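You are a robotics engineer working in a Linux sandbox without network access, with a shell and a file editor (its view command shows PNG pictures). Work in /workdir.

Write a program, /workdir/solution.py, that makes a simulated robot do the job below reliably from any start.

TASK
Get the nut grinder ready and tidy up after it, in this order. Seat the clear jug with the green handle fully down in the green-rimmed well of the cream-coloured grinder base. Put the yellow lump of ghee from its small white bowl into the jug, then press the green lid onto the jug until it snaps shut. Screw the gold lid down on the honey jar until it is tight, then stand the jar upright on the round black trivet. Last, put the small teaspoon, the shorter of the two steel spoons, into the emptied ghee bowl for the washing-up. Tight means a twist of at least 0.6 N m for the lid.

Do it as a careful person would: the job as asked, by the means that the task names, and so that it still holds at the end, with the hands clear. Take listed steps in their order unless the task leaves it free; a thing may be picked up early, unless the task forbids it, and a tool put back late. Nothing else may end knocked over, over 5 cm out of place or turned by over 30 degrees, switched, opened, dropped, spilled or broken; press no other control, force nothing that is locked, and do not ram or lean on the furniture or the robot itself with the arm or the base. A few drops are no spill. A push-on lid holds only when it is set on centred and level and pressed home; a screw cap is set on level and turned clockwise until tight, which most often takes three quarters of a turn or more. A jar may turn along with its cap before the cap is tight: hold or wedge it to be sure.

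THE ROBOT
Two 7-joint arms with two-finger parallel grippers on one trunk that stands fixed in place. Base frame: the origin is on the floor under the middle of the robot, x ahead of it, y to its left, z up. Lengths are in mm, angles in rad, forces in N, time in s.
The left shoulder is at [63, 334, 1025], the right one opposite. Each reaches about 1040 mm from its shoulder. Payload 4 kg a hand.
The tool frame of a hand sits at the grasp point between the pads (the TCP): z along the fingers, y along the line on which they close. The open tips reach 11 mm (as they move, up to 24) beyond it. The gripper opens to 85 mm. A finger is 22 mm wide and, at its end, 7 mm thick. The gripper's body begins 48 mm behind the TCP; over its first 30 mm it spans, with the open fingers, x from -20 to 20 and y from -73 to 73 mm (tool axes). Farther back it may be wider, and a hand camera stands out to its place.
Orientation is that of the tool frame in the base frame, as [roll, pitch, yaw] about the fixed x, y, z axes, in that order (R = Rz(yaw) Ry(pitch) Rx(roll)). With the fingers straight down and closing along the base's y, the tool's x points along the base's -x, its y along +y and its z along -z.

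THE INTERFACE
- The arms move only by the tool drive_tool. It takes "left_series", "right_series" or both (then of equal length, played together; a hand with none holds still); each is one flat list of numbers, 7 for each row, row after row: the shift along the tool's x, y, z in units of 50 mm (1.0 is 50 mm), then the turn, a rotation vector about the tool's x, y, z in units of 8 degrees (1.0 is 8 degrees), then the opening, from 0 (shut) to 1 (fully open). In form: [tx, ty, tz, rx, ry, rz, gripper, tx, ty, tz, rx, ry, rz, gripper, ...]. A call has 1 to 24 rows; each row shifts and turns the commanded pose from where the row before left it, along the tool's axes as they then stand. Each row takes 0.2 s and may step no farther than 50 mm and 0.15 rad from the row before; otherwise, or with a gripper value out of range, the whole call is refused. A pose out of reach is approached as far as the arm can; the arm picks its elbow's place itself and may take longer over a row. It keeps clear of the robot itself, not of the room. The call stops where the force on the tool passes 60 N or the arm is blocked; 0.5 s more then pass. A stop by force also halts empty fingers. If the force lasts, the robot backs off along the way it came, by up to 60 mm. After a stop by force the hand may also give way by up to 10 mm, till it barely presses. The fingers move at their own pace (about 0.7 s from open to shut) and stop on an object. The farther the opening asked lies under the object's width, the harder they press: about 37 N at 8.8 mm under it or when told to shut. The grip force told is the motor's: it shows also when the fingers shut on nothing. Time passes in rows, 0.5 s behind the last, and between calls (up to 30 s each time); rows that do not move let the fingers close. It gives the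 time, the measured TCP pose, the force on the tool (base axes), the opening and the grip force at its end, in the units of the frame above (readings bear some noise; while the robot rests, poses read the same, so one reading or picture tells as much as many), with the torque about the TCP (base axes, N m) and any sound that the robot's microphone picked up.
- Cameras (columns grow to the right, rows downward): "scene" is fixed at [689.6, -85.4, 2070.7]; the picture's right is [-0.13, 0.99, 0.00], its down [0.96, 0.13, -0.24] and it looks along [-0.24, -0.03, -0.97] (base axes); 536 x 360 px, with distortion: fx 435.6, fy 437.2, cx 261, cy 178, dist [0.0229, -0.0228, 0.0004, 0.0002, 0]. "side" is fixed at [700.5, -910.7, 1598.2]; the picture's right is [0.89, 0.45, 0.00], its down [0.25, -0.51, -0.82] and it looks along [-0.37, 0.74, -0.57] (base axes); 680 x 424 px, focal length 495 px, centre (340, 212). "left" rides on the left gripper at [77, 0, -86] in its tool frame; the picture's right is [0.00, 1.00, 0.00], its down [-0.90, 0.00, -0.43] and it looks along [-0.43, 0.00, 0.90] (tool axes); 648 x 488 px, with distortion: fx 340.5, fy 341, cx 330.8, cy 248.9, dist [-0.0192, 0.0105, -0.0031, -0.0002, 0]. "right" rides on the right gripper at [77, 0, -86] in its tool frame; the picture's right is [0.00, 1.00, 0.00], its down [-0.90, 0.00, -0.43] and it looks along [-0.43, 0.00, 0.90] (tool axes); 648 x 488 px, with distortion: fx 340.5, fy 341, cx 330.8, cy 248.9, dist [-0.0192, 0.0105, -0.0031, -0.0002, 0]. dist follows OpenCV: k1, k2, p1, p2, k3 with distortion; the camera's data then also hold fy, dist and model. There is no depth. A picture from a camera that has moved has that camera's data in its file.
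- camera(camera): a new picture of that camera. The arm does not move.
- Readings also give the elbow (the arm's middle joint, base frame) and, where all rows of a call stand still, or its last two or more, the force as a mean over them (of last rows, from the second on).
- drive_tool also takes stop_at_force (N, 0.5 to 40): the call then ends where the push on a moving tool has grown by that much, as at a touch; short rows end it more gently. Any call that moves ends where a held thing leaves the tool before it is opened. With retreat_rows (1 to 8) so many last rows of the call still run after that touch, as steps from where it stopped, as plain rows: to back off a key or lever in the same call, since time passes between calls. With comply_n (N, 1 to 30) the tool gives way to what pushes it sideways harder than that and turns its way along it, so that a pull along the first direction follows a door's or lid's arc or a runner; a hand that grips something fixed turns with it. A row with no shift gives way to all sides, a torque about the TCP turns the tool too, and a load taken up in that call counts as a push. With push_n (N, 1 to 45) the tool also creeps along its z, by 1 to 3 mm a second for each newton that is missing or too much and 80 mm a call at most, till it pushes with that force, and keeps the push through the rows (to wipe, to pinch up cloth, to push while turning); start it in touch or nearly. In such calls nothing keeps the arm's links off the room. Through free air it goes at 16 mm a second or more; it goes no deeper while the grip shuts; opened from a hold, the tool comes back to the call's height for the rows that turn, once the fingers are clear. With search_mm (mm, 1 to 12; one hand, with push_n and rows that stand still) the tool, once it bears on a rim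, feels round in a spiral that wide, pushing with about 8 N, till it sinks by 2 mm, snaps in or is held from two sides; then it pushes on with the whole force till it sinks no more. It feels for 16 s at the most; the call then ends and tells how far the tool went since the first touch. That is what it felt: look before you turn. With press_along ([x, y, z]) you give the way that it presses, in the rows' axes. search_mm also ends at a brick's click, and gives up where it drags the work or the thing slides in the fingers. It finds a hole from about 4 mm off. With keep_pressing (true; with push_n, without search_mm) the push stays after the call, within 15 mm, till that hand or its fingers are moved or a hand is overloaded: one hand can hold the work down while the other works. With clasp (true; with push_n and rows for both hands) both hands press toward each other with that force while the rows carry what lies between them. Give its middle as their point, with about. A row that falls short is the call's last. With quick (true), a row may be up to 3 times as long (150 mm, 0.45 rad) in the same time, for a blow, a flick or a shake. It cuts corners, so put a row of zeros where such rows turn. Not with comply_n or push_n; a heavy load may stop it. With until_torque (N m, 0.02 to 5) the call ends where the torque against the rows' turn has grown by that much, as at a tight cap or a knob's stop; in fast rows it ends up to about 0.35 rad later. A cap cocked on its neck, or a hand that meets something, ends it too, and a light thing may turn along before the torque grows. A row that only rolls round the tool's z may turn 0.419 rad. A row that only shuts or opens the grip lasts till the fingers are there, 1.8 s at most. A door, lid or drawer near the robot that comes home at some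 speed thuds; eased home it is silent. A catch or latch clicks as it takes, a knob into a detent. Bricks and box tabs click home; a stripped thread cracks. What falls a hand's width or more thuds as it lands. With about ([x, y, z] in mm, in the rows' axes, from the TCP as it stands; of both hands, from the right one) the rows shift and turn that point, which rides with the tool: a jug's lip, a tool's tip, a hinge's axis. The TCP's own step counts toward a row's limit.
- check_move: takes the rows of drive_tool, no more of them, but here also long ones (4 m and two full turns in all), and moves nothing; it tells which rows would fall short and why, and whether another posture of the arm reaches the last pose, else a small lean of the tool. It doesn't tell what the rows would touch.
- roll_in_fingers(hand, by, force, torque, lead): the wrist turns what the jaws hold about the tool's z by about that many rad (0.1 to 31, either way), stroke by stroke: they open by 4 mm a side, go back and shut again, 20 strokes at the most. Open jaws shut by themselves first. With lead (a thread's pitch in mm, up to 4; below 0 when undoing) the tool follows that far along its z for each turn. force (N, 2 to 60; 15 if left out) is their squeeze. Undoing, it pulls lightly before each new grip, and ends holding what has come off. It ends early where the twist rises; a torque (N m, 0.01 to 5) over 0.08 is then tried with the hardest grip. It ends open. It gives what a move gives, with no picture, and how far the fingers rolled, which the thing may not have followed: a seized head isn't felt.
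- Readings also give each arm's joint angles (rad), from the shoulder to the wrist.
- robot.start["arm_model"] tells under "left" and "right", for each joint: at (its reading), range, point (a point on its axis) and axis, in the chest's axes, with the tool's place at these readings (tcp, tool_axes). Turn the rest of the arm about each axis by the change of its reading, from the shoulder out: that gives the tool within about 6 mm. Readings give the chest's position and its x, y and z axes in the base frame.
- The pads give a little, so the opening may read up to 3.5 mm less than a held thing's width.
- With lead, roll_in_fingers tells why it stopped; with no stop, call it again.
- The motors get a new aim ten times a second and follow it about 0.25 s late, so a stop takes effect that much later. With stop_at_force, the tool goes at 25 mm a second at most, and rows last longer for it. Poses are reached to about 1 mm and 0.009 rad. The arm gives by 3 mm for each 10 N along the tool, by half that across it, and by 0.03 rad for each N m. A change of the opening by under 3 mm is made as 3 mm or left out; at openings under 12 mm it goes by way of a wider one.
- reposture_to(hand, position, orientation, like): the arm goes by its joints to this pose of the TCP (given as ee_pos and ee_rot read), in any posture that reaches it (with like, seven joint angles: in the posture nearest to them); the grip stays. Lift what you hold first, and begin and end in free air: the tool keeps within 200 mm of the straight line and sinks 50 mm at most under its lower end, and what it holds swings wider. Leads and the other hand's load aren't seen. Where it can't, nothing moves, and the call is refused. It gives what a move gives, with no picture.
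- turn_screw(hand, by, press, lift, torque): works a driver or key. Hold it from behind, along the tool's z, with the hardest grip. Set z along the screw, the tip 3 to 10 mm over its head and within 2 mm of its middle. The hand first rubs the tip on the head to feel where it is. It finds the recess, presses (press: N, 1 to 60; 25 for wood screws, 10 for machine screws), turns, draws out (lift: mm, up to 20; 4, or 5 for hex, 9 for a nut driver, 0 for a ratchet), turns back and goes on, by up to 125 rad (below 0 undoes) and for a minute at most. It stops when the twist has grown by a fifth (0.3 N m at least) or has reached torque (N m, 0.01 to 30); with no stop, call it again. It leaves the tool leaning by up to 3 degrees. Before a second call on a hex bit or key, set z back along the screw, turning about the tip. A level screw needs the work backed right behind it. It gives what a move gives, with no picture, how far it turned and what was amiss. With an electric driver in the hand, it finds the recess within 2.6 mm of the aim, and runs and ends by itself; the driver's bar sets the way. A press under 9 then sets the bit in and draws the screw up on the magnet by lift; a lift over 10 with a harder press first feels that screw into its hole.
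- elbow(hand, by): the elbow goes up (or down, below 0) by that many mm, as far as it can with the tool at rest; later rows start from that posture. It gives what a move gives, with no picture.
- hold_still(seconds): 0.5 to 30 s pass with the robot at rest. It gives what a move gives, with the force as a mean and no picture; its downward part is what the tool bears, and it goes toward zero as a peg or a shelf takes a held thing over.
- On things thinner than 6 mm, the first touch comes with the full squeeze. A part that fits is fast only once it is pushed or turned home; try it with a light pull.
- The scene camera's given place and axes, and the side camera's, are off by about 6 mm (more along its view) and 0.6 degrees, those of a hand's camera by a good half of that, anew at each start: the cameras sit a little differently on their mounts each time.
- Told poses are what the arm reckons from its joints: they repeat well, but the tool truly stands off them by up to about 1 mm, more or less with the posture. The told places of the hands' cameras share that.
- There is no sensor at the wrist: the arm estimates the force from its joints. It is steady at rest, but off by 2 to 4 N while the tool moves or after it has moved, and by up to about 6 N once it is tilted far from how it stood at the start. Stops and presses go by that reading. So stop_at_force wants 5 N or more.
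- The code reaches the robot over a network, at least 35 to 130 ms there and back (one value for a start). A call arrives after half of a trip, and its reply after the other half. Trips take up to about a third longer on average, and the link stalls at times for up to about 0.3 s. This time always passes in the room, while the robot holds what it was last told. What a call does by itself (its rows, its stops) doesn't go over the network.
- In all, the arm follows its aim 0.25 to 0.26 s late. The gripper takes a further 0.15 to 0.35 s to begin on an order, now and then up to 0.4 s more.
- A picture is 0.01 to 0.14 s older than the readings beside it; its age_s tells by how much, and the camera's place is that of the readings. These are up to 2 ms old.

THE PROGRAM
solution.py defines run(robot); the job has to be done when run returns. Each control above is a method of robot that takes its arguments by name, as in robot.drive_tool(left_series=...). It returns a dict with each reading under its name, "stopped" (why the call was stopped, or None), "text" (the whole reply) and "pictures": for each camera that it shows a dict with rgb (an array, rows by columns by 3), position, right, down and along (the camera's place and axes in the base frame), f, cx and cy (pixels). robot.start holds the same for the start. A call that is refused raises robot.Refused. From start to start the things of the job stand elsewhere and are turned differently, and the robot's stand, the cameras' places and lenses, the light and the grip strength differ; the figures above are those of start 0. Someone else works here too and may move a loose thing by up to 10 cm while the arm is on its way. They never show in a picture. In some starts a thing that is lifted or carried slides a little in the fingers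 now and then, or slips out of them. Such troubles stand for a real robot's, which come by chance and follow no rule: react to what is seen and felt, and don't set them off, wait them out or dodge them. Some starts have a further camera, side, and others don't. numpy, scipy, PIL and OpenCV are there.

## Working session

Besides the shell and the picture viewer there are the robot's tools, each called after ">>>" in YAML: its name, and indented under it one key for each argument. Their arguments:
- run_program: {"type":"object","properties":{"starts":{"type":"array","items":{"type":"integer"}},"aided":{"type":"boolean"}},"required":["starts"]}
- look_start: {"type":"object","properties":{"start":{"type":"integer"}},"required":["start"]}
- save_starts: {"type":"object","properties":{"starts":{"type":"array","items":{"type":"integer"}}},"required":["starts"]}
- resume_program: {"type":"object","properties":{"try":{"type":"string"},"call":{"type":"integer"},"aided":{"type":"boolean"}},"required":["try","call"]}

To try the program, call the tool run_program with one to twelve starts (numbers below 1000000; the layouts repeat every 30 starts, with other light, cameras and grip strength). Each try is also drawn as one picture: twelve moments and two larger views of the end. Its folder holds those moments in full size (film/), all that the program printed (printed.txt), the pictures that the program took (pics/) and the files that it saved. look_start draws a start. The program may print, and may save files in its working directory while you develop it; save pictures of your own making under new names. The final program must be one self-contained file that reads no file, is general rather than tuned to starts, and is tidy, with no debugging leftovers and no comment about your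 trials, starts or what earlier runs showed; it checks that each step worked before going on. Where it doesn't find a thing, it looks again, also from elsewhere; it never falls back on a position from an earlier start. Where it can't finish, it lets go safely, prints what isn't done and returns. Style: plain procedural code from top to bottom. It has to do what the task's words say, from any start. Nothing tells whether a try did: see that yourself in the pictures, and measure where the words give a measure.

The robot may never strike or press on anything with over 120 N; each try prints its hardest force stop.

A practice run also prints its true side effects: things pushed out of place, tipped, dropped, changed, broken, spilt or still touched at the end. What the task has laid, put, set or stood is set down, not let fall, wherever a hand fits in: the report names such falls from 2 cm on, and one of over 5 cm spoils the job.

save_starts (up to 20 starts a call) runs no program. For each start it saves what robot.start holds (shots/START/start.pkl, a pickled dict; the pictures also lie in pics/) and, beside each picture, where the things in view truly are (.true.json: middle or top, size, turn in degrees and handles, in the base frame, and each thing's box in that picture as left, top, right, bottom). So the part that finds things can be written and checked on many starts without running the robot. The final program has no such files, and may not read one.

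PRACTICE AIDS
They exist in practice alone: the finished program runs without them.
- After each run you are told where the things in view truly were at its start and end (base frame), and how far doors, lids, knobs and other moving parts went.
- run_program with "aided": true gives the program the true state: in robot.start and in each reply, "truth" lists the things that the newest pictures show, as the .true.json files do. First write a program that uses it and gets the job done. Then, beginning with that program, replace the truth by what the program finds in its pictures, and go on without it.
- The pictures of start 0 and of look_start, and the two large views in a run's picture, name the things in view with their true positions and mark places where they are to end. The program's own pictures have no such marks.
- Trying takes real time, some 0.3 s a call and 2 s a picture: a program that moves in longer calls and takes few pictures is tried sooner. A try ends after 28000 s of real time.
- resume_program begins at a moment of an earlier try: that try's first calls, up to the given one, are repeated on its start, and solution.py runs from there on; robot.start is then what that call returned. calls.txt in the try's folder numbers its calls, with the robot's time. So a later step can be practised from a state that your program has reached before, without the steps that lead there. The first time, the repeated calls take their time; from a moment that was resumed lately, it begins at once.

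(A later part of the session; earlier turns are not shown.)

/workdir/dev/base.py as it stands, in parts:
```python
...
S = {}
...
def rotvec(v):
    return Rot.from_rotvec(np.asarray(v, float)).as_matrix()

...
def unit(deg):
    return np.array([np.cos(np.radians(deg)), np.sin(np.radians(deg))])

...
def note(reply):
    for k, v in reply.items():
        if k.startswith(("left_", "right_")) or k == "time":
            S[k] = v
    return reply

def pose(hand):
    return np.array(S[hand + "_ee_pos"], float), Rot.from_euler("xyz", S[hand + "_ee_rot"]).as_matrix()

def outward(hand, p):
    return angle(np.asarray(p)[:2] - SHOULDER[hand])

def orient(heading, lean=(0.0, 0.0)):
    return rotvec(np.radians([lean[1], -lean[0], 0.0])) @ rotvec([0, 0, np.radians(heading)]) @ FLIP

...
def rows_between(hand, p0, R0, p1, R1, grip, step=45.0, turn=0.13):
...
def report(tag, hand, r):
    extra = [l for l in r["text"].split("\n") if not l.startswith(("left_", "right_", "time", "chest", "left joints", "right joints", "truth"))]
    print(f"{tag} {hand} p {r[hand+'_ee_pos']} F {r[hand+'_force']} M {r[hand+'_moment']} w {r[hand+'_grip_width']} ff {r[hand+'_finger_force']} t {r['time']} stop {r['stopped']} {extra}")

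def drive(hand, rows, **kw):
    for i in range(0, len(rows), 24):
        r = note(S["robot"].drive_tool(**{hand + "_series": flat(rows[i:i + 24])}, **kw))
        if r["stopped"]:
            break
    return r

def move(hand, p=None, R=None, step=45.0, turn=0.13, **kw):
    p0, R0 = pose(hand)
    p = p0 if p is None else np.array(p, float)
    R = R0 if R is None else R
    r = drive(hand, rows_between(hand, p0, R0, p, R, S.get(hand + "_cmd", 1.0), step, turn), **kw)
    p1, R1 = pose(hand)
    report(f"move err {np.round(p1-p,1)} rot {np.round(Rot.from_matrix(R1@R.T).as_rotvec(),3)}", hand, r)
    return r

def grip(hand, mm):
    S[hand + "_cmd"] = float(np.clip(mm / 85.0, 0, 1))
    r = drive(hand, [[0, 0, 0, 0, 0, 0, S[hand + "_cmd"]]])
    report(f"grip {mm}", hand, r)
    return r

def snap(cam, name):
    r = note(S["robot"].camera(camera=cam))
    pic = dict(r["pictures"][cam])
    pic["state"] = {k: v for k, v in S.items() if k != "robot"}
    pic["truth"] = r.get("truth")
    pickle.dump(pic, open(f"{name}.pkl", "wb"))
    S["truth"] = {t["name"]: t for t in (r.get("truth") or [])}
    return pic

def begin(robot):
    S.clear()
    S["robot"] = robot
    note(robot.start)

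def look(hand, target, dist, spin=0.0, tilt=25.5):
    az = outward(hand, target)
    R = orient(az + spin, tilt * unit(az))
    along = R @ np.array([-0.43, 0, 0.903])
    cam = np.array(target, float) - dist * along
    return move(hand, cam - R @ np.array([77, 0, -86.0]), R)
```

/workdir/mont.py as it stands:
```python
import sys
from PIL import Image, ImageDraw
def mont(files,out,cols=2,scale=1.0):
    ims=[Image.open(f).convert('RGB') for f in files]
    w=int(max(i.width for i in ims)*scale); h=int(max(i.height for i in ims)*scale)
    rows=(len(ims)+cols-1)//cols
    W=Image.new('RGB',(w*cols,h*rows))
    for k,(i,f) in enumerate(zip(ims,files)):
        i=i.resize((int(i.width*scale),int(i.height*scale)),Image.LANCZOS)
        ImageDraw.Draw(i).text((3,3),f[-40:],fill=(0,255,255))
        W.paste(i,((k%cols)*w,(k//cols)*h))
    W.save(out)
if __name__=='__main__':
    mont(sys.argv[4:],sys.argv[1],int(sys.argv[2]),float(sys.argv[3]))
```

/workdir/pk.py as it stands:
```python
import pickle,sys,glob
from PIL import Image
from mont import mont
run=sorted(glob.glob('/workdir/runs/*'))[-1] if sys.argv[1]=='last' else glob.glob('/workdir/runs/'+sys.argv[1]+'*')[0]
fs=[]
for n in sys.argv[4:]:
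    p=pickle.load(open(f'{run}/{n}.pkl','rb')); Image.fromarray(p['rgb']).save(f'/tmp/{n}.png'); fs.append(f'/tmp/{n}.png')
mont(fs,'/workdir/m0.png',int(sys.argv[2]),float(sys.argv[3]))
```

View /workdir/m0.png

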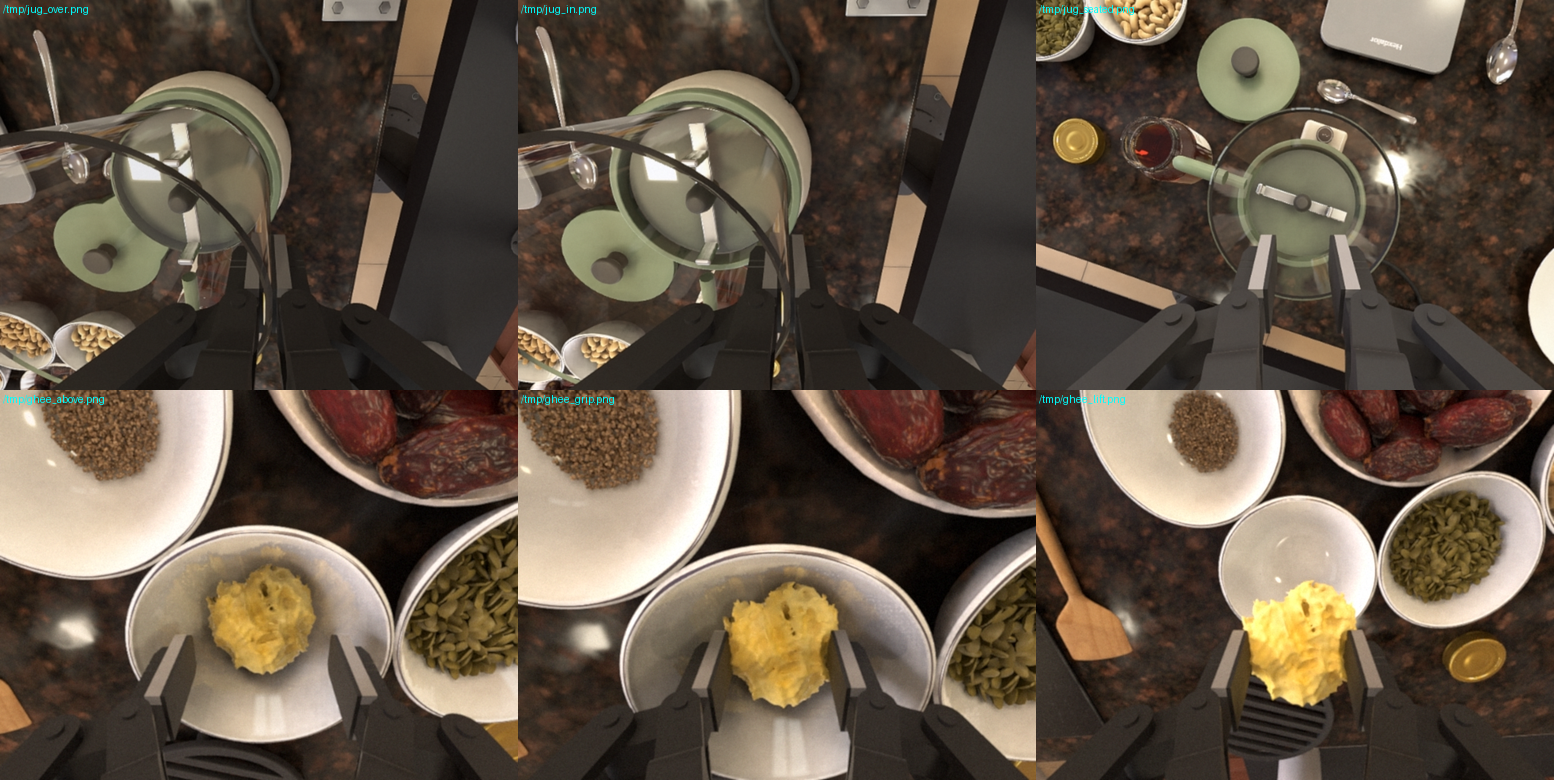

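```bash
cd /workdir/dev && python3 - <<'E'
s=open('base.py').read()
a=s.index('def move(hand'); b=s.index('def grip(hand')
s=s[:a]+'''def move(hand, p=None, R=None, step=45.0, turn=0.13, **kw):
    p0, R0 = S[hand + "_aim"]
    p = p0 if p is None else np.array(p, float)
    R = R0 if R is None else R
    r = drive(hand, rows_between(hand, p0, R0, p, R, S.get(hand + "_cmd", 1.0), step, turn), **kw)
    p1, R1 = pose(hand)
    err = Rot.from_matrix(R1 @ R.T).as_rotvec()
    if r["stopped"] and "row's line" in r["stopped"]:
        d = (p - p0) / max(np.linalg.norm(p - p0), 1e-6)
        S[hand + "_aim"] = (p0 + d * ((p1 - p0) @ d), R if np.linalg.norm(err) < 0.03 else R1)
    elif r["stopped"] or np.linalg.norm(p1 - p) > 5 or np.linalg.norm(err) > 0.04:
        S[hand + "_aim"] = (p1, R1)
    else:
        k = 0.0 if S[hand + "_finger_force"] > 1 else 0.25
        S[hand + "_aim"] = (p + k * (p1 - p), rotvec(k * err) @ R)
    report(f"move err {np.round(p1-p,1)} rot {np.round(err,3)}", hand, r)
    return r

def shift(hand, d, **kw):
    return move(hand, S[hand + "_aim"][0] + d, **kw)

def tr(*names):
    for n in names:
        t = S["truth"].get(n)
        print("  TRUTH", n, t and {k: v for k, v in t.items() if k in ("centre", "yaw", "tilt", "foot_top_z", "top_z")})

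'''+s[b:]
s=s.replace('''    note(robot.start)
''','''    note(robot.start)
    for h in ("left", "right"):
        S[h + "_aim"] = pose(h)
        S[h + "_cmd"] = 0.0 if S[h + "_finger_force"] > 15 else min(1.0, S[h + "_grip_width"] / 85.0)
''')
s=s.replace('''stop {r['stopped']} {extra}")''','''{extra}")''')
open('base.py','w').write(s)
E
cat > e4.py <<'E'
def run(robot):
    begin(robot)
    S["left_cmd"] = 44 / 85
    az = outward("left", [480, -190])
    move("left", [560, 250, 1150], step=25)
    R = orient(az, 22 * unit(az))
    move("left", [480, -190, 1135], R, step=25)
    snap("left", "ghee_over"); tr("ghee lump")
    R = orient(az, 10 * unit(az))
    move("left", [480, -190, 1080], R, step=15)
    snap("side", "s1")
    move("left", [480, -190, 1015], R, step=4, stop_at_force=5)
    snap("left", "ghee_down"); tr("ghee lump", "grinder jug")
    snap("side", "s2")
    shift("left", [0, 0, 4], step=4)
    grip("left", 50)
    snap("left", "ghee_open"); tr("ghee lump", "grinder jug")
    grip("left", 56)
    snap("left", "ghee_open2"); tr("ghee lump", "grinder jug")
    move("left", [480, -190, 1135], orient(az, 22 * unit(az)), step=15)
    snap("left", "ghee_in"); tr("ghee lump", "grinder jug")
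    move("left", [400, 200, 1200], orient(0))
    # green lid
    az = outward("right", [620, -70])
    move("right", [500, -300, 1180], orient(az))
    grip("right", 60)
    move("right", [620, -70, 1150], orient(az, 15 * unit(az)))
    move("right", [620, -70, 980], orient(az))
    move("right", [620, -70, 938], orient(az), step=15)
    snap("right", "glid_pre")
    grip("right", 0)
    snap("right", "glid_grip"); tr("grinder lid")
    move("right", [620, -70, 1050], orient(az), step=20)
    snap("right", "glid_lift"); tr("grinder lid")
    move("right", [590, -100, 1130], orient(az), step=20)
    move("right", [480, -190, 1130], orient(az), step=20)
    snap("right", "glid_over"); tr("grinder lid", "grinder jug")
    snap("side", "s3")
    move("right", [480, -190, 1100], step=3, stop_at_force=6)
    snap("right", "glid_touch"); tr("grinder lid", "grinder jug")
    for k in range(8):
        r = shift("right", [0, 0, -1.5])
        if r["right_force"][2] > 30: break
    snap("right", "glid_pressed"); tr("grinder lid", "grinder jug")
E
cat base.py e4.py > ../solution.py
```

```text
(no output)
```

>>> resume_program:
  try: "005_start0"
  call: 51
  aided: true

```text
start 0: the program ran to its end; ended at 120 s after 41 calls; force stops 0; side effects: grinder jug/cap is still touched; grinder jug is still touched; picture: runs/006_start0/film.png
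truly, at the start (base frame, mm): grinder jug middle [570.0, -378.0, 955.0], turned 90.0 degrees; grinder well top [480.0, -190.0, 973.0], turned 90.0 degrees; ghee lump middle [584.0, 285.0, 919.0]; honey jar middle [486.0, -28.0, 948.0], turned 128.0 degrees; trivet middle [400.0, 341.0, 909.0], turned -114.0 degrees; teaspoon middle [630.0, -230.0, 907.0], turned 90.0 degrees; ghee bowl middle [585.0, 285.0, 925.0], turned 90.0 degrees; lid middle [460.0, 110.0, 907.0], turned 90.0 degrees; nut grinder plug middle [387.0, -380.0, 978.0], turned 90.0 degrees; side plate middle [480.0, -600.0, 910.0], turned 90.0 degrees; pumpkin seed bowl middle [590.0, 169.0, 925.0], turned 90.0 degrees; nut grinder middle [493.0, -190.0, 944.0], turned 90.0 degrees; cashew bowl middle [646.0, 68.0, 925.0], turned 90.0 degrees; grinder lid middle [620.0, -70.0, 918.0], turned 90.0 degrees; date middle [674.0, 179.0, 947.0], turned 87.0 degrees; date middle [674.0, 157.0, 936.0], turned 113.0 degrees
truly, at the end (base frame, mm): grinder jug middle [378.0, 214.0, 1177.0], turned 142.0 degrees; grinder well top [480.0, -190.0, 973.0], turned 90.0 degrees; ghee lump middle [373.0, 210.0, 1153.0]; honey jar middle [486.0, -28.0, 948.0], turned 128.0 degrees; trivet middle [400.0, 341.0, 909.0], turned -114.0 degrees; teaspoon middle [630.0, -230.0, 907.0], turned 90.0 degrees; ghee bowl middle [585.0, 285.0, 925.0], turned 90.0 degrees; grinder lid middle [480.0, -189.0, 1068.0], turned 90.0 degrees; grinder beater middle [386.0, 200.0, 1136.0], turned to 51.5 degrees (shut 0.0, open 360.0); nut grinder middle [493.0, -190.0, 944.0], turned 90.0 degrees; pulse key middle [569.0, -190.0, 931.0], slid to -0.0 (shut 0.0, open 2.0); nut grinder cord middle [422.0, -328.0, 910.0]; nut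 grinder plug middle [387.0, -380.0, 978.0], turned 90.0 degrees; lid middle [460.0, 110.0, 907.0], turned 90.0 degrees; pumpkin seed bowl middle [590.0, 169.0, 925.0], turned 90.0 degrees; cashew bowl middle [646.0, 68.0, 925.0], turned 90.0 degrees
truly, parts that move: grinder beater turns from 0 (shut) to 360 (open) degrees: 0 at the start, -0.1 to 51.5 on the way, 51.5 at the end; pulse key slides from 0 (shut) to 2 (open) mm: -0 at the start, -0 to -0 on the way, -0 at the end
 t 105.4 []
  TRUTH grinder lid {'centre': [620.0, -69.0, 1029.0], 'yaw': 90.0, 'tilt': 0, 'foot_top_z': [1011.0, 1047.0]}
move err [-0.6  0.4 -0.7] rot [-0.004  0.     0.001] right p [589.4, -99.6, 1129.3] F [-0.9, 0.0, -1.0] M [0.12, -0.18, -0.15] w 33.2 ff 36.8 t 107.8 []
move err [ 0.   0.4 -0.1] rot [-0.003 -0.002  0.   ] right p [480.0, -189.6, 1129.9] F [-0.6, -1.7, -1.2] M [0.47, -0.02, -0.17] w 33.2 ff 36.7 t 110.0 []
  TRUTH grinder lid {'centre': [479.0, -189.0, 1109.0], 'yaw': 90.0, 'tilt': 0, 'foot_top_z': [1091.0, 1127.0]}
  TRUTH grinder jug {'centre': [378.0, 214.0, 1177.0], 'yaw': 142.0, 'tilt': 10, 'foot_top_z': [1105.0, 1250.0]}
move err [-0.5  0.3 -0.3] rot [-0.004  0.     0.   ] right p [479.5, -189.7, 1099.7] F [-1.2, -0.7, -1.1] M [0.31, -0.3, -0.11] w 33.2 ff 36.6 t 112.9 []
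  TRUTH grinder lid {'centre': [479.0, -189.0, 1080.0], 'yaw': 90.0, 'tilt': 0, 'foot_top_z': [1061.0, 1098.0]}
  TRUTH grinder jug {'centre': [378.0, 214.0, 1177.0], 'yaw': 142.0, 'tilt': 10, 'foot_top_z': [1105.0, 1250.0]}
move err [-0.1  0.6 -0.4] rot [-0.004  0.     0.   ] right p [479.9, -189.4, 1098.1] F [-1.1, -0.7, -1.2] M [0.27, -0.31, -0.14] w 33.2 ff 37.7 t 113.8 []
move err [-0.2  0.6 -0.5] rot [-0.004  0.     0.   ] right p [479.8, -189.4, 1096.5] F [-0.9, -0.8, -1.2] M [0.29, -0.25, -0.18] w 33.2 ff 36.8 t 114.7 []
move err [-0.1  0.6 -0.8] rot [-0.004  0.     0.   ] right p [479.9, -189.4, 1094.7] F [-0.8, -1.0, -1.3] M [0.33, -0.31, -0.15] w 33.2 ff 36.6 t 115.5 []
move err [ 0.1  0.5 -0.6] rot [-0.004  0.     0.   ] right p [480.1, -189.5, 1093.4] F [-0.9, -0.7, -1.2] M [0.25, -0.29, -0.08] w 33.2 ff 36.8 t 116.3 []
move err [ 0.   0.7 -0.1] rot [-0.004  0.     0.   ] right p [480.0, -189.3, 1092.4] F [-0.6, -0.8, -1.5] M [0.28, -0.29, -0.08] w 33.2 ff 36.4 t 117.2 []
move err [-0.2  0.3 -0.7] rot [-0.004  0.     0.   ] right p [479.8, -189.7, 1090.3] F [-0.7, -0.8, -1.7] M [0.29, -0.27, -0.12] w 33.2 ff 36.4 t 118.0 []
move err [ 0.1  0.7 -0.5] rot [-0.004  0.     0.   ] right p [480.1, -189.3, 1089.0] F [-0.6, -0.6, -1.7] M [0.29, -0.25, -0.08] w 33.2 ff 37.1 t 118.8 []
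move err [ 0.3  0.7 -0.3] rot [-0.004  0.     0.   ] right p [480.3, -189.3, 1087.7] F [-0.5, -0.8, -1.6] M [0.34, -0.22, -0.12] w 33.2 ff 37.0 t 119.6 []
  TRUTH grinder lid {'centre': [480.0, -189.0, 1068.0], 'yaw': 90.0, 'tilt': 0, 'foot_top_z': [1050.0, 1086.0]}
  TRUTH grinder jug {'centre': [378.0, 214.0, 1177.0], 'yaw': 142.0, 'tilt': 10, 'foot_top_z': [1105.0, 1249.0]}
```

```bash
cd /workdir; cat $(ls -d runs/* | tail -1)/printed.txt | cut -c1-330 ; python3 pk.py last 3 0.8 ghee_over s1 ghee_down s2 ghee_open2 ghee_in glid_pre glid_lift glid_over s3 glid_touch glid_pressed
```

```text
move err [-0.1 -0.1 -0.3] rot [ 0.     0.002 -0.   ] left p [559.9, 249.9, 1149.7] F [0.2, -0.1, -1.7] M [-0.02, 0.11, -0.2] w 44.4 ff 1.9 t 70.5 []
move err [0.  0.2 0.7] rot [-0.003 -0.001 -0.003] left p [480.0, -189.8, 1135.7] F [-0.5, 0.0, -1.6] M [0.05, -0.16, -0.12] w 44.4 ff 1.4 t 74.7 []
  TRUTH ghee lump {'centre': [483.0, -197.0, 1112.0], 'top_z': 1127.0}
move err [0.1 0.1 1.1] rot [-0.002 -0.    -0.003] left p [480.1, -189.9, 1081.1] F [-0.2, -0.3, -0.4] M [0.01, -0.07, -0.04] w 44.4 ff 1.4 t 76.2 []
move err [ 0.2 -0.1 34.4] rot [ 0.     0.001 -0.003] left p [480.2, -190.1, 1049.4] F [0.3, -0.4, 0.1] M [0.1, 0.03, 0.06] w 44.4 ff 1.7 t 79.0 ["stopped in row 10 (left hand): the force on the tool changed by as much as was asked; the commanded pose now lies on the row's line, as far along as the tool got"]
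  TRUTH ghee lump {'centre': [481.0, -193.0, 1026.0], 'top_z': 1043.0}
  TRUTH grinder jug {'centre': [479.0, -169.0, 1029.0], 'yaw': 91.0, 'tilt': 0, 'foot_top_z': [974.0, 1084.0]}
move err [0.1 0.7 1. ] rot [-0.002 -0.    -0.003] left p [480.1, -189.3, 1054.4] F [0.1, -0.8, -0.4] M [0.13, -0.06, -0.11] w 44.4 ff 1.9 t 80.1 []
grip 50 left p [480.1, -189.5, 1054.2] F [-0.1, -1.2, -0.3] M [0.13, -0.1, -0.1] w 48.0 ff 0.0 t 81.1 []
  TRUTH ghee lump {'centre': [495.0, -175.0, 1005.0], 'top_z': 1030.0}
  TRUTH grinder jug {'centre': [479.0, -168.0, 1029.0], 'yaw': 91.0, 'tilt': 0, 'foot_top_z': [974.0, 1084.0]}
grip 56 left p [480.1, -189.5, 1054.2] F [0.1, -1.0, -0.3] M [0.15, -0.08, -0.1] w 48.4 ff 0.1 t 86.8 []
  TRUTH ghee lump {'centre': [495.0, -175.0, 1005.0], 'top_z': 1030.0}
  TRUTH grinder jug {'centre': [479.0, -168.0, 1029.0], 'yaw': 91.0, 'tilt': 0, 'foot_top_z': [974.0, 1084.0]}
move err [ 0.1  0.3 -0.5] rot [ 0.003  0.004 -0.001] left p [480.1, -189.7, 1134.5] F [-0.4, -1.3, -3.4] M [0.04, -0.09, -0.17] w 48.4 ff 0.1 t 88.7 []
  TRUTH ghee lump {'centre': [491.0, -178.0, 1084.0], 'top_z': 1112.0}
  TRUTH grinder jug {'centre': [483.0, -173.0, 1107.0], 'yaw': 90.0, 'tilt': 12, 'foot_top_z': [1032.0, 1182.0]}
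move err [-0.7  1.3 -0.1] rot [-0.01  -0.     0.002] left p [399.3, 201.3, 1199.9] F [0.7, -0.7, -3.5] M [0.05, -0.05, -0.3] w 48.4 ff 0.1 t 91.3 []
move err [-0.6 -1.   0.2] rot [-0.004  0.     0.   ] right p [499.4, -301.0, 1180.2] F [-0.6, 0.4, 0.0] M [0.28, -0.12, -0.15] w 24.8 ff 0.2 t 93.9 []
grip 60 right p [499.2, -300.0, 1180.2] F [-0.7, 0.2, -0.1] M [0.29, -0.13, -0.2] w 60.0 ff 0.1 t 96.0 []
move err [-0.1  0.1  0.2] rot [0.002 0.003 0.001] right p [619.9, -69.9, 1150.2] F [-1.2, -0.2, -0.3] M [0.27, -0.09, -0.3] w 60.0 ff 0.1 t 98.6 []
move err [-0.4  0.5  0.9] rot [ 0.005 -0.001  0.   ] right p [619.6, -69.5, 980.9] F [-0.9, 0.4, -0.9] M [0.04, -0.25, -0.19] w 60.0 ff 0.1 t 100.8 []
move err [-0.2  0.8 -0.3] rot [-0.004  0.     0.001] right p [619.8, -69.2, 937.7] F [-1.0, -0.3, -1.0] M [0.14, -0.17, -0.21] w 60.0 ff 0.0 t 101.9 []
grip 0 right p [619.8, -69.3, 938.2] F [-1.0, -0.4, -0.5] M [0.15, -0.19, -0.21] w 33.2 ff 36.3 t 103.4 []
  TRUTH grinder lid {'centre': [619.0, -69.0, 918.0], 'yaw': 90.0, 'tilt': 0, 'foot_top_z': [900.0, 936.0]}
move err [ 0.3  0.2 -1. ] rot [-0.005  0.001  0.   ] right p [620.3, -69.8, 1049.0] F [-0.4, -0.1, -1.9] M [0.27, 0.0, -0.1] w 33.2 ff 36.8 t 105.4 []
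  TRUTH grinder lid {'centre': [620.0, -69.0, 1029.0], 'yaw': 90.0, 'tilt': 0, 'foot_top_z': [1011.0, 1047.0]}
move err [-0.6  0.4 -0.7] rot [-0.004  0.     0.001] right p [589.4, -99.6, 1129.3] F [-0.9, 0.0, -1.0] M [0.12, -0.18, -0.15] w 33.2 ff 36.8 t 107.8 []
move err [ 0.   0.4 -0.1] rot [-0.003 -0.002  0.   ] right p [480.0, -189.6, 1129.9] F [-0.6, -1.7, -1.2] M [0.47, -0.02, -0.17] w 33.2 ff 36.7 t 110.0 []
  TRUTH grinder lid {'centre': [479.0, -189.0, 1109.0], 'yaw': 90.0, 'tilt': 0, 'foot_top_z': [1091.0, 1127.0]}
  TRUTH grinder jug {'centre': [378.0, 214.0, 1177.0], 'yaw': 142.0, 'tilt': 10, 'foot_top_z': [1105.0, 1250.0]}
move err [-0.5  0.3 -0.3] rot [-0.004  0.     0.   ] right p [479.5, -189.7, 1099.7] F [-1.2, -0.7, -1.1] M [0.31, -0.3, -0.11] w 33.2 ff 36.6 t 112.9 []
  TRUTH grinder lid {'centre': [479.0, -189.0, 1080.0], 'yaw': 90.0, 'tilt': 0, 'foot_top_z': [1061.0, 1098.0]}
  TRUTH grinder jug {'centre': [378.0, 214.0, 1177.0], 'yaw': 142.0, 'tilt': 10, 'foot_top_z': [1105.0, 1250.0]}
move err [-0.1  0.6 -0.4] rot [-0.004  0.     0.   ] right p [479.9, -189.4, 1098.1] F [-1.1, -0.7, -1.2] M [0.27, -0.31, -0.14] w 33.2 ff 37.7 t 113.8 []
move err [-0.2  0.6 -0.5] rot [-0.004  0.     0.   ] right p [479.8, -189.4, 1096.5] F [-0.9, -0.8, -1.2] M [0.29, -0.25, -0.18] w 33.2 ff 36.8 t 114.7 []
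move err [-0.1  0.6 -0.8] rot [-0.004  0.     0.   ] right p [479.9, -189.4, 1094.7] F [-0.8, -1.0, -1.3] M [0.33, -0.31, -0.15] w 33.2 ff 36.6 t 115.5 []
move err [ 0.1  0.5 -0.6] rot [-0.004  0.     0.   ] right p [480.1, -189.5, 1093.4] F [-0.9, -0.7, -1.2] M [0.25, -0.29, -0.08] w 33.2 ff 36.8 t 116.3 []
move err [ 0.   0.7 -0.1] rot [-0.004  0.     0.   ] right p [480.0, -189.3, 1092.4] F [-0.6, -0.8, -1.5] M [0.28, -0.29, -0.08] w 33.2 ff 36.4 t 117.2 []
move err [-0.2  0.3 -0.7] rot [-0.004  0.     0.   ] right p [479.8, -189.7, 1090.3] F [-0.7, -0.8, -1.7] M [0.29, -0.27, -0.12] w 33.2 ff 36.4 t 118.0 []
move err [ 0.1  0.7 -0.5] rot [-0.004  0.     0.   ] right p [480.1, -189.3, 1089.0] F [-0.6, -0.6, -1.7] M [0.29, -0.25, -0.08] w 33.2 ff 37.1 t 118.8 []
move err [ 0.3  0.7 -0.3] rot [-0.004  0.     0.   ] right p [480.3, -189.3, 1087.7] F [-0.5, -0.8, -1.6] M [0.34, -0.22, -0.12] w 33.2 ff 37.0 t 119.6 []
  TRUTH grinder lid {'centre': [480.0, -189.0, 1068.0], 'yaw': 90.0, 'tilt': 0, 'foot_top_z': [1050.0, 1086.0]}
  TRUTH grinder jug {'centre': [378.0, 214.0, 1177.0], 'yaw': 142.0, 'tilt': 10, 'foot_top_z': [1105.0, 1249.0]}
```

View /workdir/m0.png

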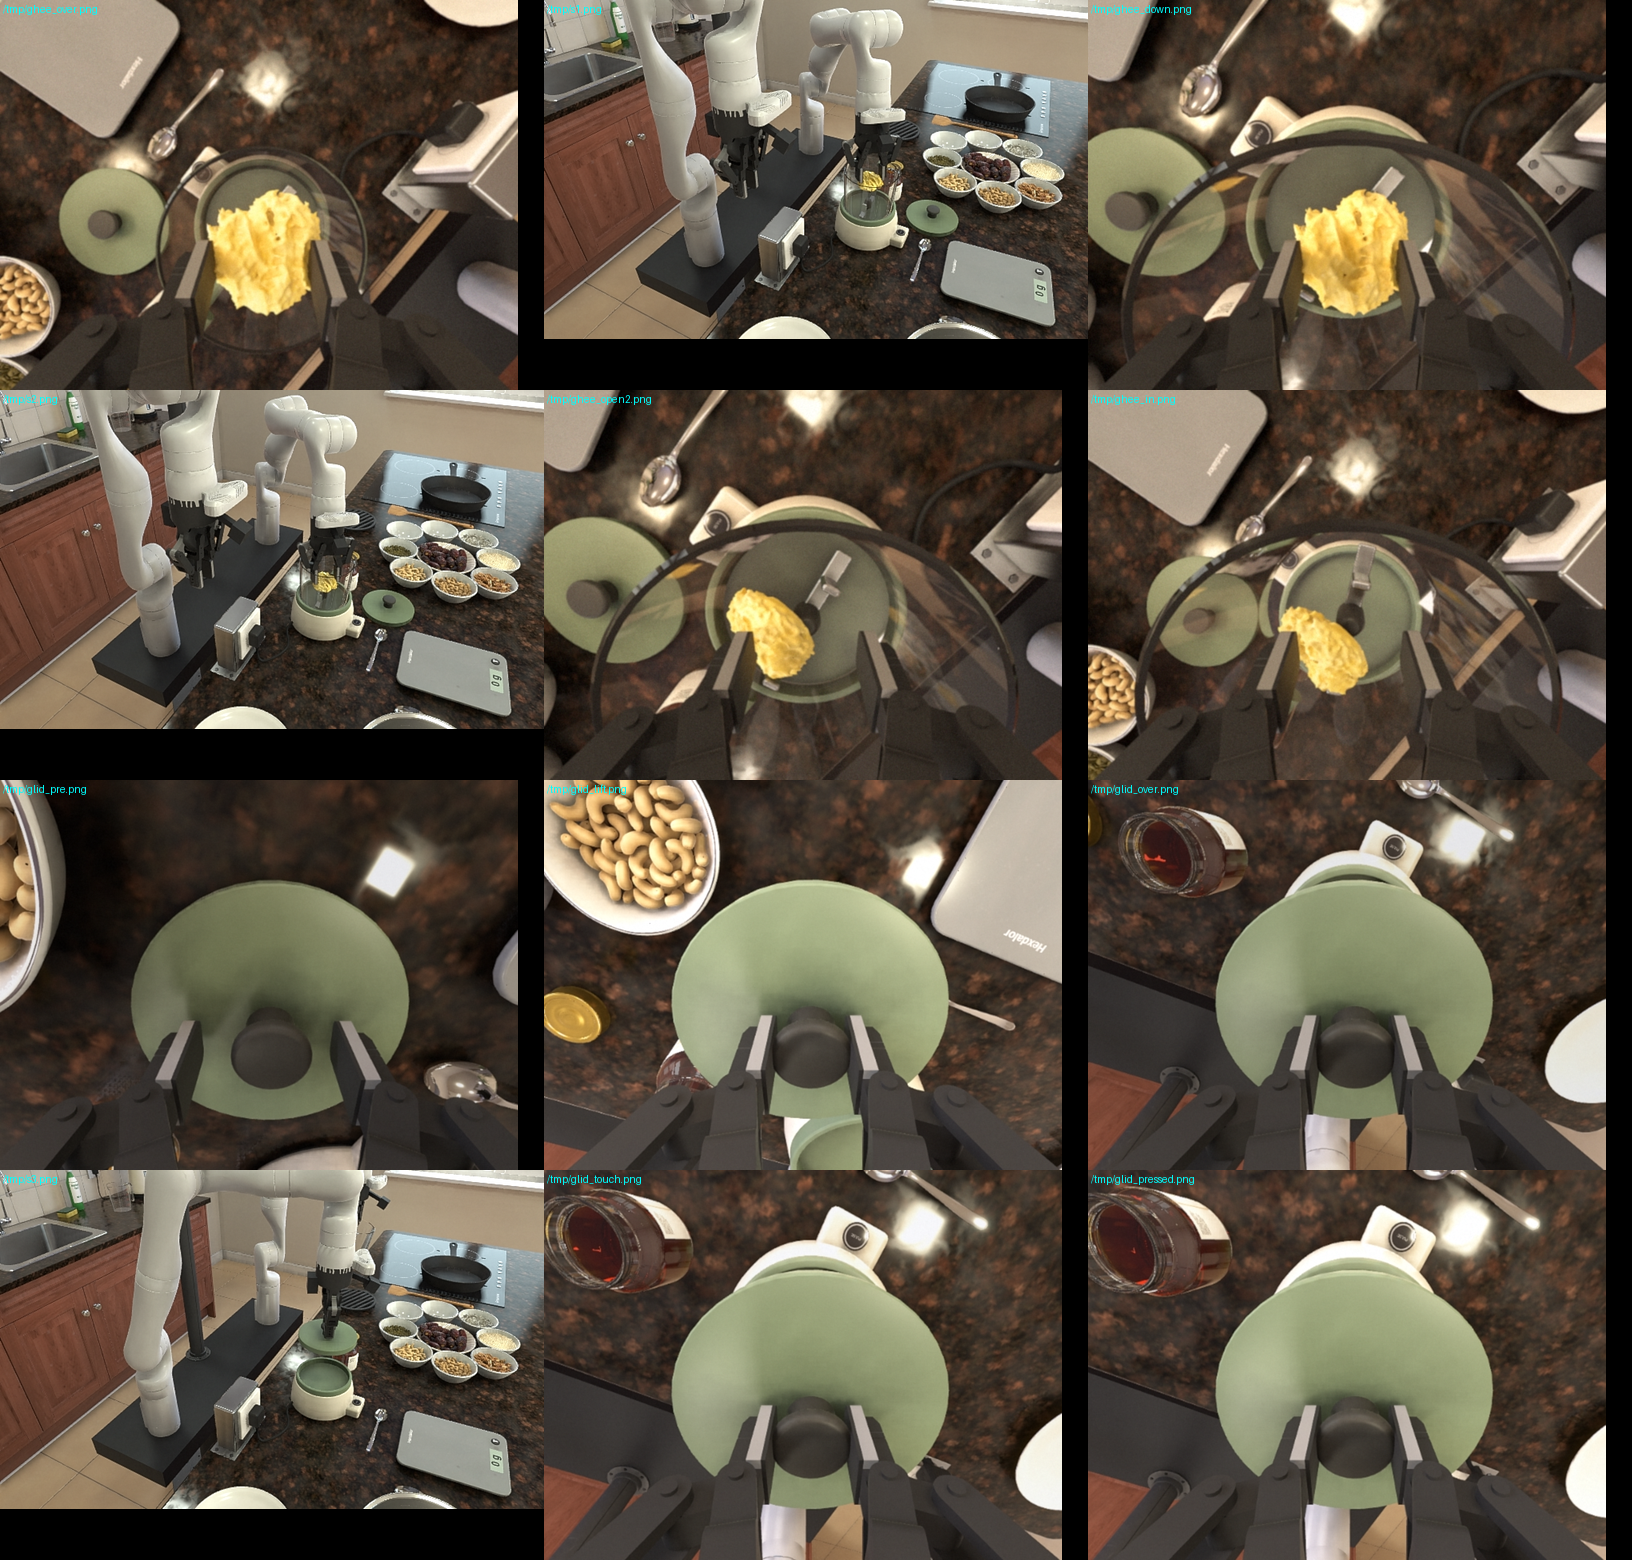

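```bash
cd /workdir/dev && python3 - <<'E'
s=open('e4.py').read()
a=s.index('    snap("side", "s1")'); b=s.index('    move("left", [400, 200, 1200]')
s=s[:a]+'''    move("left", [480, -190, 1060], R, step=5, stop_at_force=5)
    grip("left", 52)
    snap("left", "ghee_open"); tr("ghee lump", "grinder jug")
    for w in (52, 56, 48, 40):
        move("left", [480, -190, 1070], R, step=15)
        grip("left", w)
        move("left", [480, -190, 1030], R, step=3, stop_at_force=5)
    grip("left", 30)
    move("left", [480, -190, 1135], orient(az, 22 * unit(az)), step=15)
    snap("left", "ghee_in"); tr("ghee lump", "grinder jug")
'''+s[b:]
s=s.replace('''    snap("right", "glid_pre")\n''','').replace('''    snap("right", "glid_grip"); tr("grinder lid")\n''','').replace('''    snap("right", "glid_lift"); tr("grinder lid")\n''','').replace('''    snap("side", "s3")\n''','')
s+='''    grip("right", 60)
    shift("right", [0, 0, 50])
    look("right", [480, -190, 1083], 200); snap("right", "glid_done"); tr("grinder lid", "grinder jug", "ghee lump")
    snap("side", "s3")
'''
open('e4.py','w').write(s)
E
cat base.py e4.py > ../solution.py
```

```text
(no output)
```

>>> resume_program:
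  try: "005_start0"
  call: 51
  aided: true

```text
start 0: the program ran to its end; ended at 131 s after 49 calls; force stops 0; side effects: none; picture: runs/007_start0/film.png
truly, at the start (base frame, mm): grinder jug middle [570.0, -378.0, 955.0], turned 90.0 degrees; grinder well top [480.0, -190.0, 973.0], turned 90.0 degrees; ghee lump middle [584.0, 285.0, 919.0]; honey jar middle [486.0, -28.0, 948.0], turned 128.0 degrees; trivet middle [400.0, 341.0, 909.0], turned -114.0 degrees; teaspoon middle [630.0, -230.0, 907.0], turned 90.0 degrees; ghee bowl middle [585.0, 285.0, 925.0], turned 90.0 degrees; lid middle [460.0, 110.0, 907.0], turned 90.0 degrees; nut grinder plug middle [387.0, -380.0, 978.0], turned 90.0 degrees; side plate middle [480.0, -600.0, 910.0], turned 90.0 degrees; pumpkin seed bowl middle [590.0, 169.0, 925.0], turned 90.0 degrees; nut grinder middle [493.0, -190.0, 944.0], turned 90.0 degrees; cashew bowl middle [646.0, 68.0, 925.0], turned 90.0 degrees; grinder lid middle [620.0, -70.0, 918.0], turned 90.0 degrees; date middle [674.0, 179.0, 947.0], turned 87.0 degrees; date middle [674.0, 157.0, 936.0], turned 113.0 degrees
truly, at the end (base frame, mm): grinder jug middle [480.0, -168.0, 1029.0], turned 91.0 degrees; grinder well top [480.0, -190.0, 973.0], turned 90.0 degrees; ghee lump middle [505.0, -162.0, 1005.0]; honey jar middle [486.0, -28.0, 948.0], turned 128.0 degrees; trivet middle [400.0, 341.0, 909.0], turned -114.0 degrees; teaspoon middle [630.0, -230.0, 907.0], turned 90.0 degrees; ghee bowl middle [585.0, 285.0, 925.0], turned 90.0 degrees; grinder lid middle [480.0, -190.0, 1093.0], turned 90.0 degrees; grinder beater middle [480.0, -188.0, 990.0], turned to 5.5 degrees (shut 0.0, open 360.0);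 nut grinder middle [493.0, -190.0, 944.0], turned 90.0 degrees; pulse key middle [569.0, -190.0, 931.0], slid to -0.0 (shut 0.0, open 2.0); nut grinder plug middle [387.0, -380.0, 978.0], turned 90.0 degrees; nut grinder cord middle [422.0, -328.0, 910.0]; lid middle [460.0, 110.0, 907.0], turned 90.0 degrees; pumpkin seed bowl middle [590.0, 169.0, 925.0], turned 90.0 degrees; date middle [657.0, 213.0, 941.0], turned 90.0 degrees
truly, parts that move: grinder beater turns from 0 (shut) to 360 (open) degrees: -0.1 at the start, -0.1 to 5.8 on the way, 5.5 at the end; pulse key slides from 0 (shut) to 2 (open) mm: -0 at the start, -0 to -0 on the way, -0 at the end
changed by as much as was asked; the commanded pose now lies on the row's line, as far along as the tool got"]
  TRUTH grinder lid {'centre': [480.0, -190.0, 1094.0], 'yaw': 90.0, 'tilt': 0, 'foot_top_z': [1076.0, 1112.0]}
  TRUTH grinder jug {'centre': [479.0, -168.0, 1029.0], 'yaw': 91.0, 'tilt': 0, 'foot_top_z': [974.0, 1084.0]}
move err [-0.5 -0.3  1.5] rot [-0.    -0.003 -0.004] right p [479.5, -190.3, 1115.1] F [-1.0, 0.3, 1.4] M [0.17, -0.12, -0.05] w 33.2 ff 36.8 t 121.0 []
move err [-0.5 -0.3  2.9] rot [-0.    -0.003 -0.004] right p [479.5, -190.3, 1115.0] F [-1.0, 0.1, 5.2] M [0.16, -0.06, -0.05] w 33.2 ff 36.6 t 121.8 []
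move err [-0.5 -0.3  4.4] rot [-0.    -0.003 -0.004] right p [479.5, -190.3, 1115.0] F [-1.0, -0.1, 7.0] M [0.17, -0.03, -0.04] w 33.2 ff 37.1 t 122.6 []
move err [-0.5 -0.3  5.8] rot [ 0.001 -0.005 -0.004] right p [479.5, -190.3, 1114.9] F [-1.3, -0.1, 10.3] M [0.16, -0.01, -0.05] w 33.2 ff 36.9 t 123.4 []
move err [0.  0.  1.5] rot [ 0.001 -0.002  0.   ] right p [479.5, -190.3, 1114.9] F [-1.2, 0.0, 12.0] M [0.15, 0.01, -0.05] w 33.2 ff 36.9 t 124.2 []
move err [0.  0.  2.8] rot [ 0.002 -0.004 -0.   ] right p [479.5, -190.3, 1114.7] F [-1.4, -0.3, 15.0] M [0.17, -0.02, -0.05] w 33.2 ff 37.2 t 125.1 []
move err [0.  0.  3.7] rot [ 0.002 -0.004 -0.   ] right p [479.5, -190.3, 1114.1] F [-1.9, -0.5, 15.2] M [0.2, -0.03, -0.03] w 33.2 ff 36.2 t 125.9 ['heard: snap']
move err [0.  0.  5.2] rot [ 0.003 -0.005 -0.   ] right p [479.5, -190.3, 1114.1] F [-1.7, -0.2, 18.2] M [0.18, -0.02, -0.04] w 33.2 ff 36.6 t 126.7 []
  TRUTH grinder lid {'centre': [479.0, -190.0, 1093.0], 'yaw': 90.0, 'tilt': 0, 'foot_top_z': [1075.0, 1111.0]}
  TRUTH grinder jug {'centre': [479.0, -168.0, 1029.0], 'yaw': 91.0, 'tilt': 0, 'foot_top_z': [974.0, 1084.0]}
grip 60 right p [479.7, -190.2, 1114.2] F [-0.5, 0.1, -1.2] M [0.3, -0.08, -0.01] w 60.8 ff 0.2 t 128.7 []
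move err [  0.8   0.  -11.6] rot [-0.001  0.007  0.   ] right p [480.3, -190.3, 1152.5] F [-0.6, -0.6, -1.7] M [0.31, 0.02, -0.1] w 60.8 ff 0.0 t 129.7 []
move err [-0.6  0.   0.3] rot [-0.002  0.005  0.003] right p [448.5, -200.3, 1172.6] F [-0.9, -0.7, -0.9] M [0.26, -0.14, -0.17] w 60.8 ff 0.0 t 131.1 []
  TRUTH grinder lid {'centre': [480.0, -190.0, 1093.0], 'yaw': 90.0, 'tilt': 0, 'foot_top_z': [1075.0, 1111.0]}
  TRUTH grinder jug {'centre': [480.0, -168.0, 1029.0], 'yaw': 91.0, 'tilt': 0, 'foot_top_z': [974.0, 1084.0]}
  TRUTH ghee lump {'centre': [505.0, -162.0, 1005.0], 'top_z': 1033.0}
```

```bash
cd /workdir; cat $(ls -d runs/* | tail -1)/printed.txt | sed 's/the commanded pose now.*//; s/rot \[[^]]*\]//' | cut -c1-250 | head -42 ; python3 pk.py last 3 0.8 ghee_open ghee_in glid_over glid_pressed glid_done s3
```

```text
move err [0.2 0.4 0.5]  left p [560.2, 250.4, 1150.5] F [-1.0, -1.4, -1.8] M [0.19, -0.08, -0.21] w 44.4 ff 2.0 t 70.3 []
move err [-0.2 -0.1  0.5]  left p [479.8, -190.1, 1135.5] F [0.0, -0.9, -1.6] M [0.1, -0.03, -0.09] w 44.4 ff 1.6 t 74.5 []
  TRUTH ghee lump {'centre': [483.0, -197.0, 1112.0], 'top_z': 1127.0}
move err [0.2 0.2 0.1]  left p [480.2, -189.8, 1080.1] F [0.0, -0.8, 0.7] M [0.09, -0.05, 0.03] w 44.4 ff 1.6 t 76.0 []
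move err [0.1 0.3 0.3]  left p [480.1, -189.7, 1060.3] F [-0.3, -0.1, 0.1] M [0.06, -0.07, 0.06] w 44.4 ff 1.2 t 77.4 []
grip 52 left p [480.1, -189.7, 1060.6] F [-0.1, -0.3, 0.3] M [0.08, -0.05, 0.06] w 52.4 ff 0.0 t 78.6 []
  TRUTH ghee lump {'centre': [510.0, -167.0, 1006.0], 'top_z': 1034.0}
  TRUTH grinder jug {'centre': [480.0, -169.0, 1029.0], 'yaw': 91.0, 'tilt': 0, 'foot_top_z': [974.0, 1084.0]}
move err [ 0.3  0.1 -0.1]  left p [480.3, -189.9, 1069.9] F [0.5, -0.8, -0.5] M [0.08, 0.06, -0.12] w 52.4 ff 0.1 t 79.6 []
grip 52 left p [479.9, -190.0, 1070.5] F [0.5, -0.7, -0.2] M [0.08, 0.06, -0.12] w 52.4 ff 0.1 t 80.4 []
move err [ 0.   0.2 29.4]  left p [480.0, -189.8, 1059.4] F [-0.1, -0.1, -0.3] M [-0.02, 0.03, 0.0] w 52.4 ff 0.1 t 82.4 ["stopped in row 7 (left hand): the force on the tool changed by as much as was asked; 
move err [ 0.3  0.5 -0.8]  left p [480.3, -189.5, 1069.2] F [-0.5, -0.7, -0.6] M [0.04, -0.08, -0.13] w 52.4 ff 0.0 t 83.2 []
grip 56 left p [480.0, -189.7, 1069.5] F [-0.1, -1.0, 0.1] M [0.09, -0.02, -0.11] w 56.4 ff 0.0 t 84.5 []
move err [ 0.2  0.3 30. ]  left p [480.2, -189.7, 1060.0] F [-0.4, -0.4, 1.1] M [0.04, -0.04, 0.03] w 56.4 ff 0.0 t 86.4 ["stopped in row 6 (left hand): the force on the tool changed by as much as was asked; 
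move err [ 0.6  0.1 -0.7]  left p [480.6, -189.9, 1069.3] F [-0.2, -0.4, -0.9] M [-0.06, -0.05, -0.1] w 56.4 ff 0.0 t 87.3 []
grip 48 left p [479.4, -189.7, 1069.7] F [0.8, -1.4, -0.3] M [0.12, 0.11, -0.09] w 48.4 ff 0.0 t 88.5 []
move err [ 0.1 -0.1 24. ]  left p [480.1, -190.1, 1054.0] F [0.4, -1.2, 0.9] M [0.08, -0.06, 0.08] w 48.4 ff 0.1 t 90.7 ["stopped in row 8 (left hand): the force on the tool changed by as much as was asked; 
move err [-0.1  0.   0.3]  left p [479.9, -190.0, 1070.3] F [-0.2, -0.1, -1.2] M [-0.09, -0.08, -0.2] w 48.4 ff 0.2 t 91.7 []
grip 40 left p [479.9, -190.0, 1070.0] F [-0.4, -0.2, -1.0] M [-0.07, -0.11, -0.18] w 40.4 ff 0.1 t 92.8 []
move err [ 0.1 -0.1 15.6]  left p [480.1, -190.1, 1045.6] F [-0.5, 0.0, 0.5] M [0.05, -0.13, 0.01] w 40.4 ff 0.0 t 95.6 ["stopped in row 11 (left hand): the force on the tool changed by as much as was asked; 
grip 30 left p [480.0, -190.1, 1045.7] F [-0.5, 0.1, 0.2] M [0.03, -0.11, -0.01] w 30.4 ff 0.0 t 96.9 []
move err [-0.4  0.6 -0.4]  left p [479.6, -189.4, 1134.6] F [-0.3, -2.1, -1.3] M [0.24, -0.11, 0.04] w 30.4 ff 0.0 t 98.8 []
  TRUTH ghee lump {'centre': [505.0, -163.0, 1005.0], 'top_z': 1034.0}
  TRUTH grinder jug {'centre': [479.0, -169.0, 1029.0], 'yaw': 91.0, 'tilt': 0, 'foot_top_z': [974.0, 1084.0]}
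move err [-0.4  0.8  0.4]  left p [399.6, 200.8, 1200.4] F [0.0, -0.7, 0.4] M [0.06, -0.11, -0.15] w 30.4 ff 0.0 t 101.5 []
move err [ 0.1  0.5 -0.6]  right p [500.1, -299.5, 1179.4] F [-0.8, -0.2, 0.0] M [0.1, -0.17, 0.02] w 24.8 ff 0.0 t 103.4 []
grip 60 right p [500.0, -299.7, 1179.8] F [-0.5, 0.0, 0.6] M [0.11, -0.09, -0.02] w 60.0 ff 0.1 t 104.8 []
move err [0.2 0.6 0.3]  right p [620.2, -69.4, 1150.3] F [-1.7, -0.5, -0.2] M [0.28, -0.35, -0.17] w 60.0 ff 0.0 t 106.6 []
move err [-0.2  0.5  0.1]  right p [619.8, -69.5, 980.1] F [-0.4, -0.5, -0.5] M [0.18, 0.04, -0.2] w 60.0 ff 0.0 t 108.8 []
move err [-0.3  0.8  1.1]  right p [619.7, -69.2, 939.1] F [-0.7, -2.4, -0.3] M [0.61, 0.01, -0.04] w 60.0 ff 0.0 t 110.1 []
grip 0 right p [619.8, -69.6, 938.9] F [-0.8, -2.4, 0.0] M [0.62, -0.03, -0.04] w 33.2 ff 36.7 t 112.0 []
move err [-1.  -0.3 -0.3]  right p [619.0, -70.3, 1049.7] F [0.0, -1.1, -1.5] M [0.36, -0.07, -0.29] w 33.2 ff 37.0 t 113.8 []
move err [-1.2 -0.7  0.3]  right p [588.8, -100.7, 1130.3] F [-0.4, -0.4, -0.9] M [0.35, -0.26, -0.12] w 33.2 ff 36.4 t 115.5 []
move err [-0.7 -0.7 -0.5]  right p [479.3, -190.7, 1129.5] F [-0.7, 0.2, -1.6] M [0.17, -0.1, -0.3] w 33.2 ff 36.0 t 117.8 []
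  TRUTH grinder lid {'centre': [479.0, -190.0, 1109.0], 'yaw': 90.0, 'tilt': 0, 'foot_top_z': [1091.0, 1127.0]}
  TRUTH grinder jug {'centre': [479.0, -169.0, 1029.0], 'yaw': 91.0, 'tilt': 0, 'foot_top_z': [974.0, 1084.0]}
move err [-0.4 -0.3 15.1]  right p [479.6, -190.3, 1115.1] F [-0.7, 0.2, -0.4] M [0.19, -0.1, -0.05] w 33.2 ff 36.7 t 120.1 ["stopped in row 8 (right hand): the force on the tool changed by as much as was asked; 
  TRUTH grinder lid {'centre': [480.0, -190.0, 1094.0], 'yaw': 90.0, 'tilt': 0, 'foot_top_z': [1076.0, 1112.0]}
  TRUTH grinder jug {'centre': [479.0, -168.0, 1029.0], 'yaw': 91.0, 'tilt': 0, 'foot_top_z': [974.0, 1084.0]}
move err [-0.5 -0.3  1.5]  right p [479.5, -190.3, 1115.1] F [-1.0, 0.3, 1.4] M [0.17, -0.12, -0.05] w 33.2 ff 36.8 t 121.0 []
move err [-0.5 -0.3  2.9]  right p [479.5, -190.3, 1115.0] F [-1.0, 0.1, 5.2] M [0.16, -0.06, -0.05] w 33.2 ff 36.6 t 121.8 []
move err [-0.5 -0.3  4.4]  right p [479.5, -190.3, 1115.0] F [-1.0, -0.1, 7.0] M [0.17, -0.03, -0.04] w 33.2 ff 37.1 t 122.6 []
```

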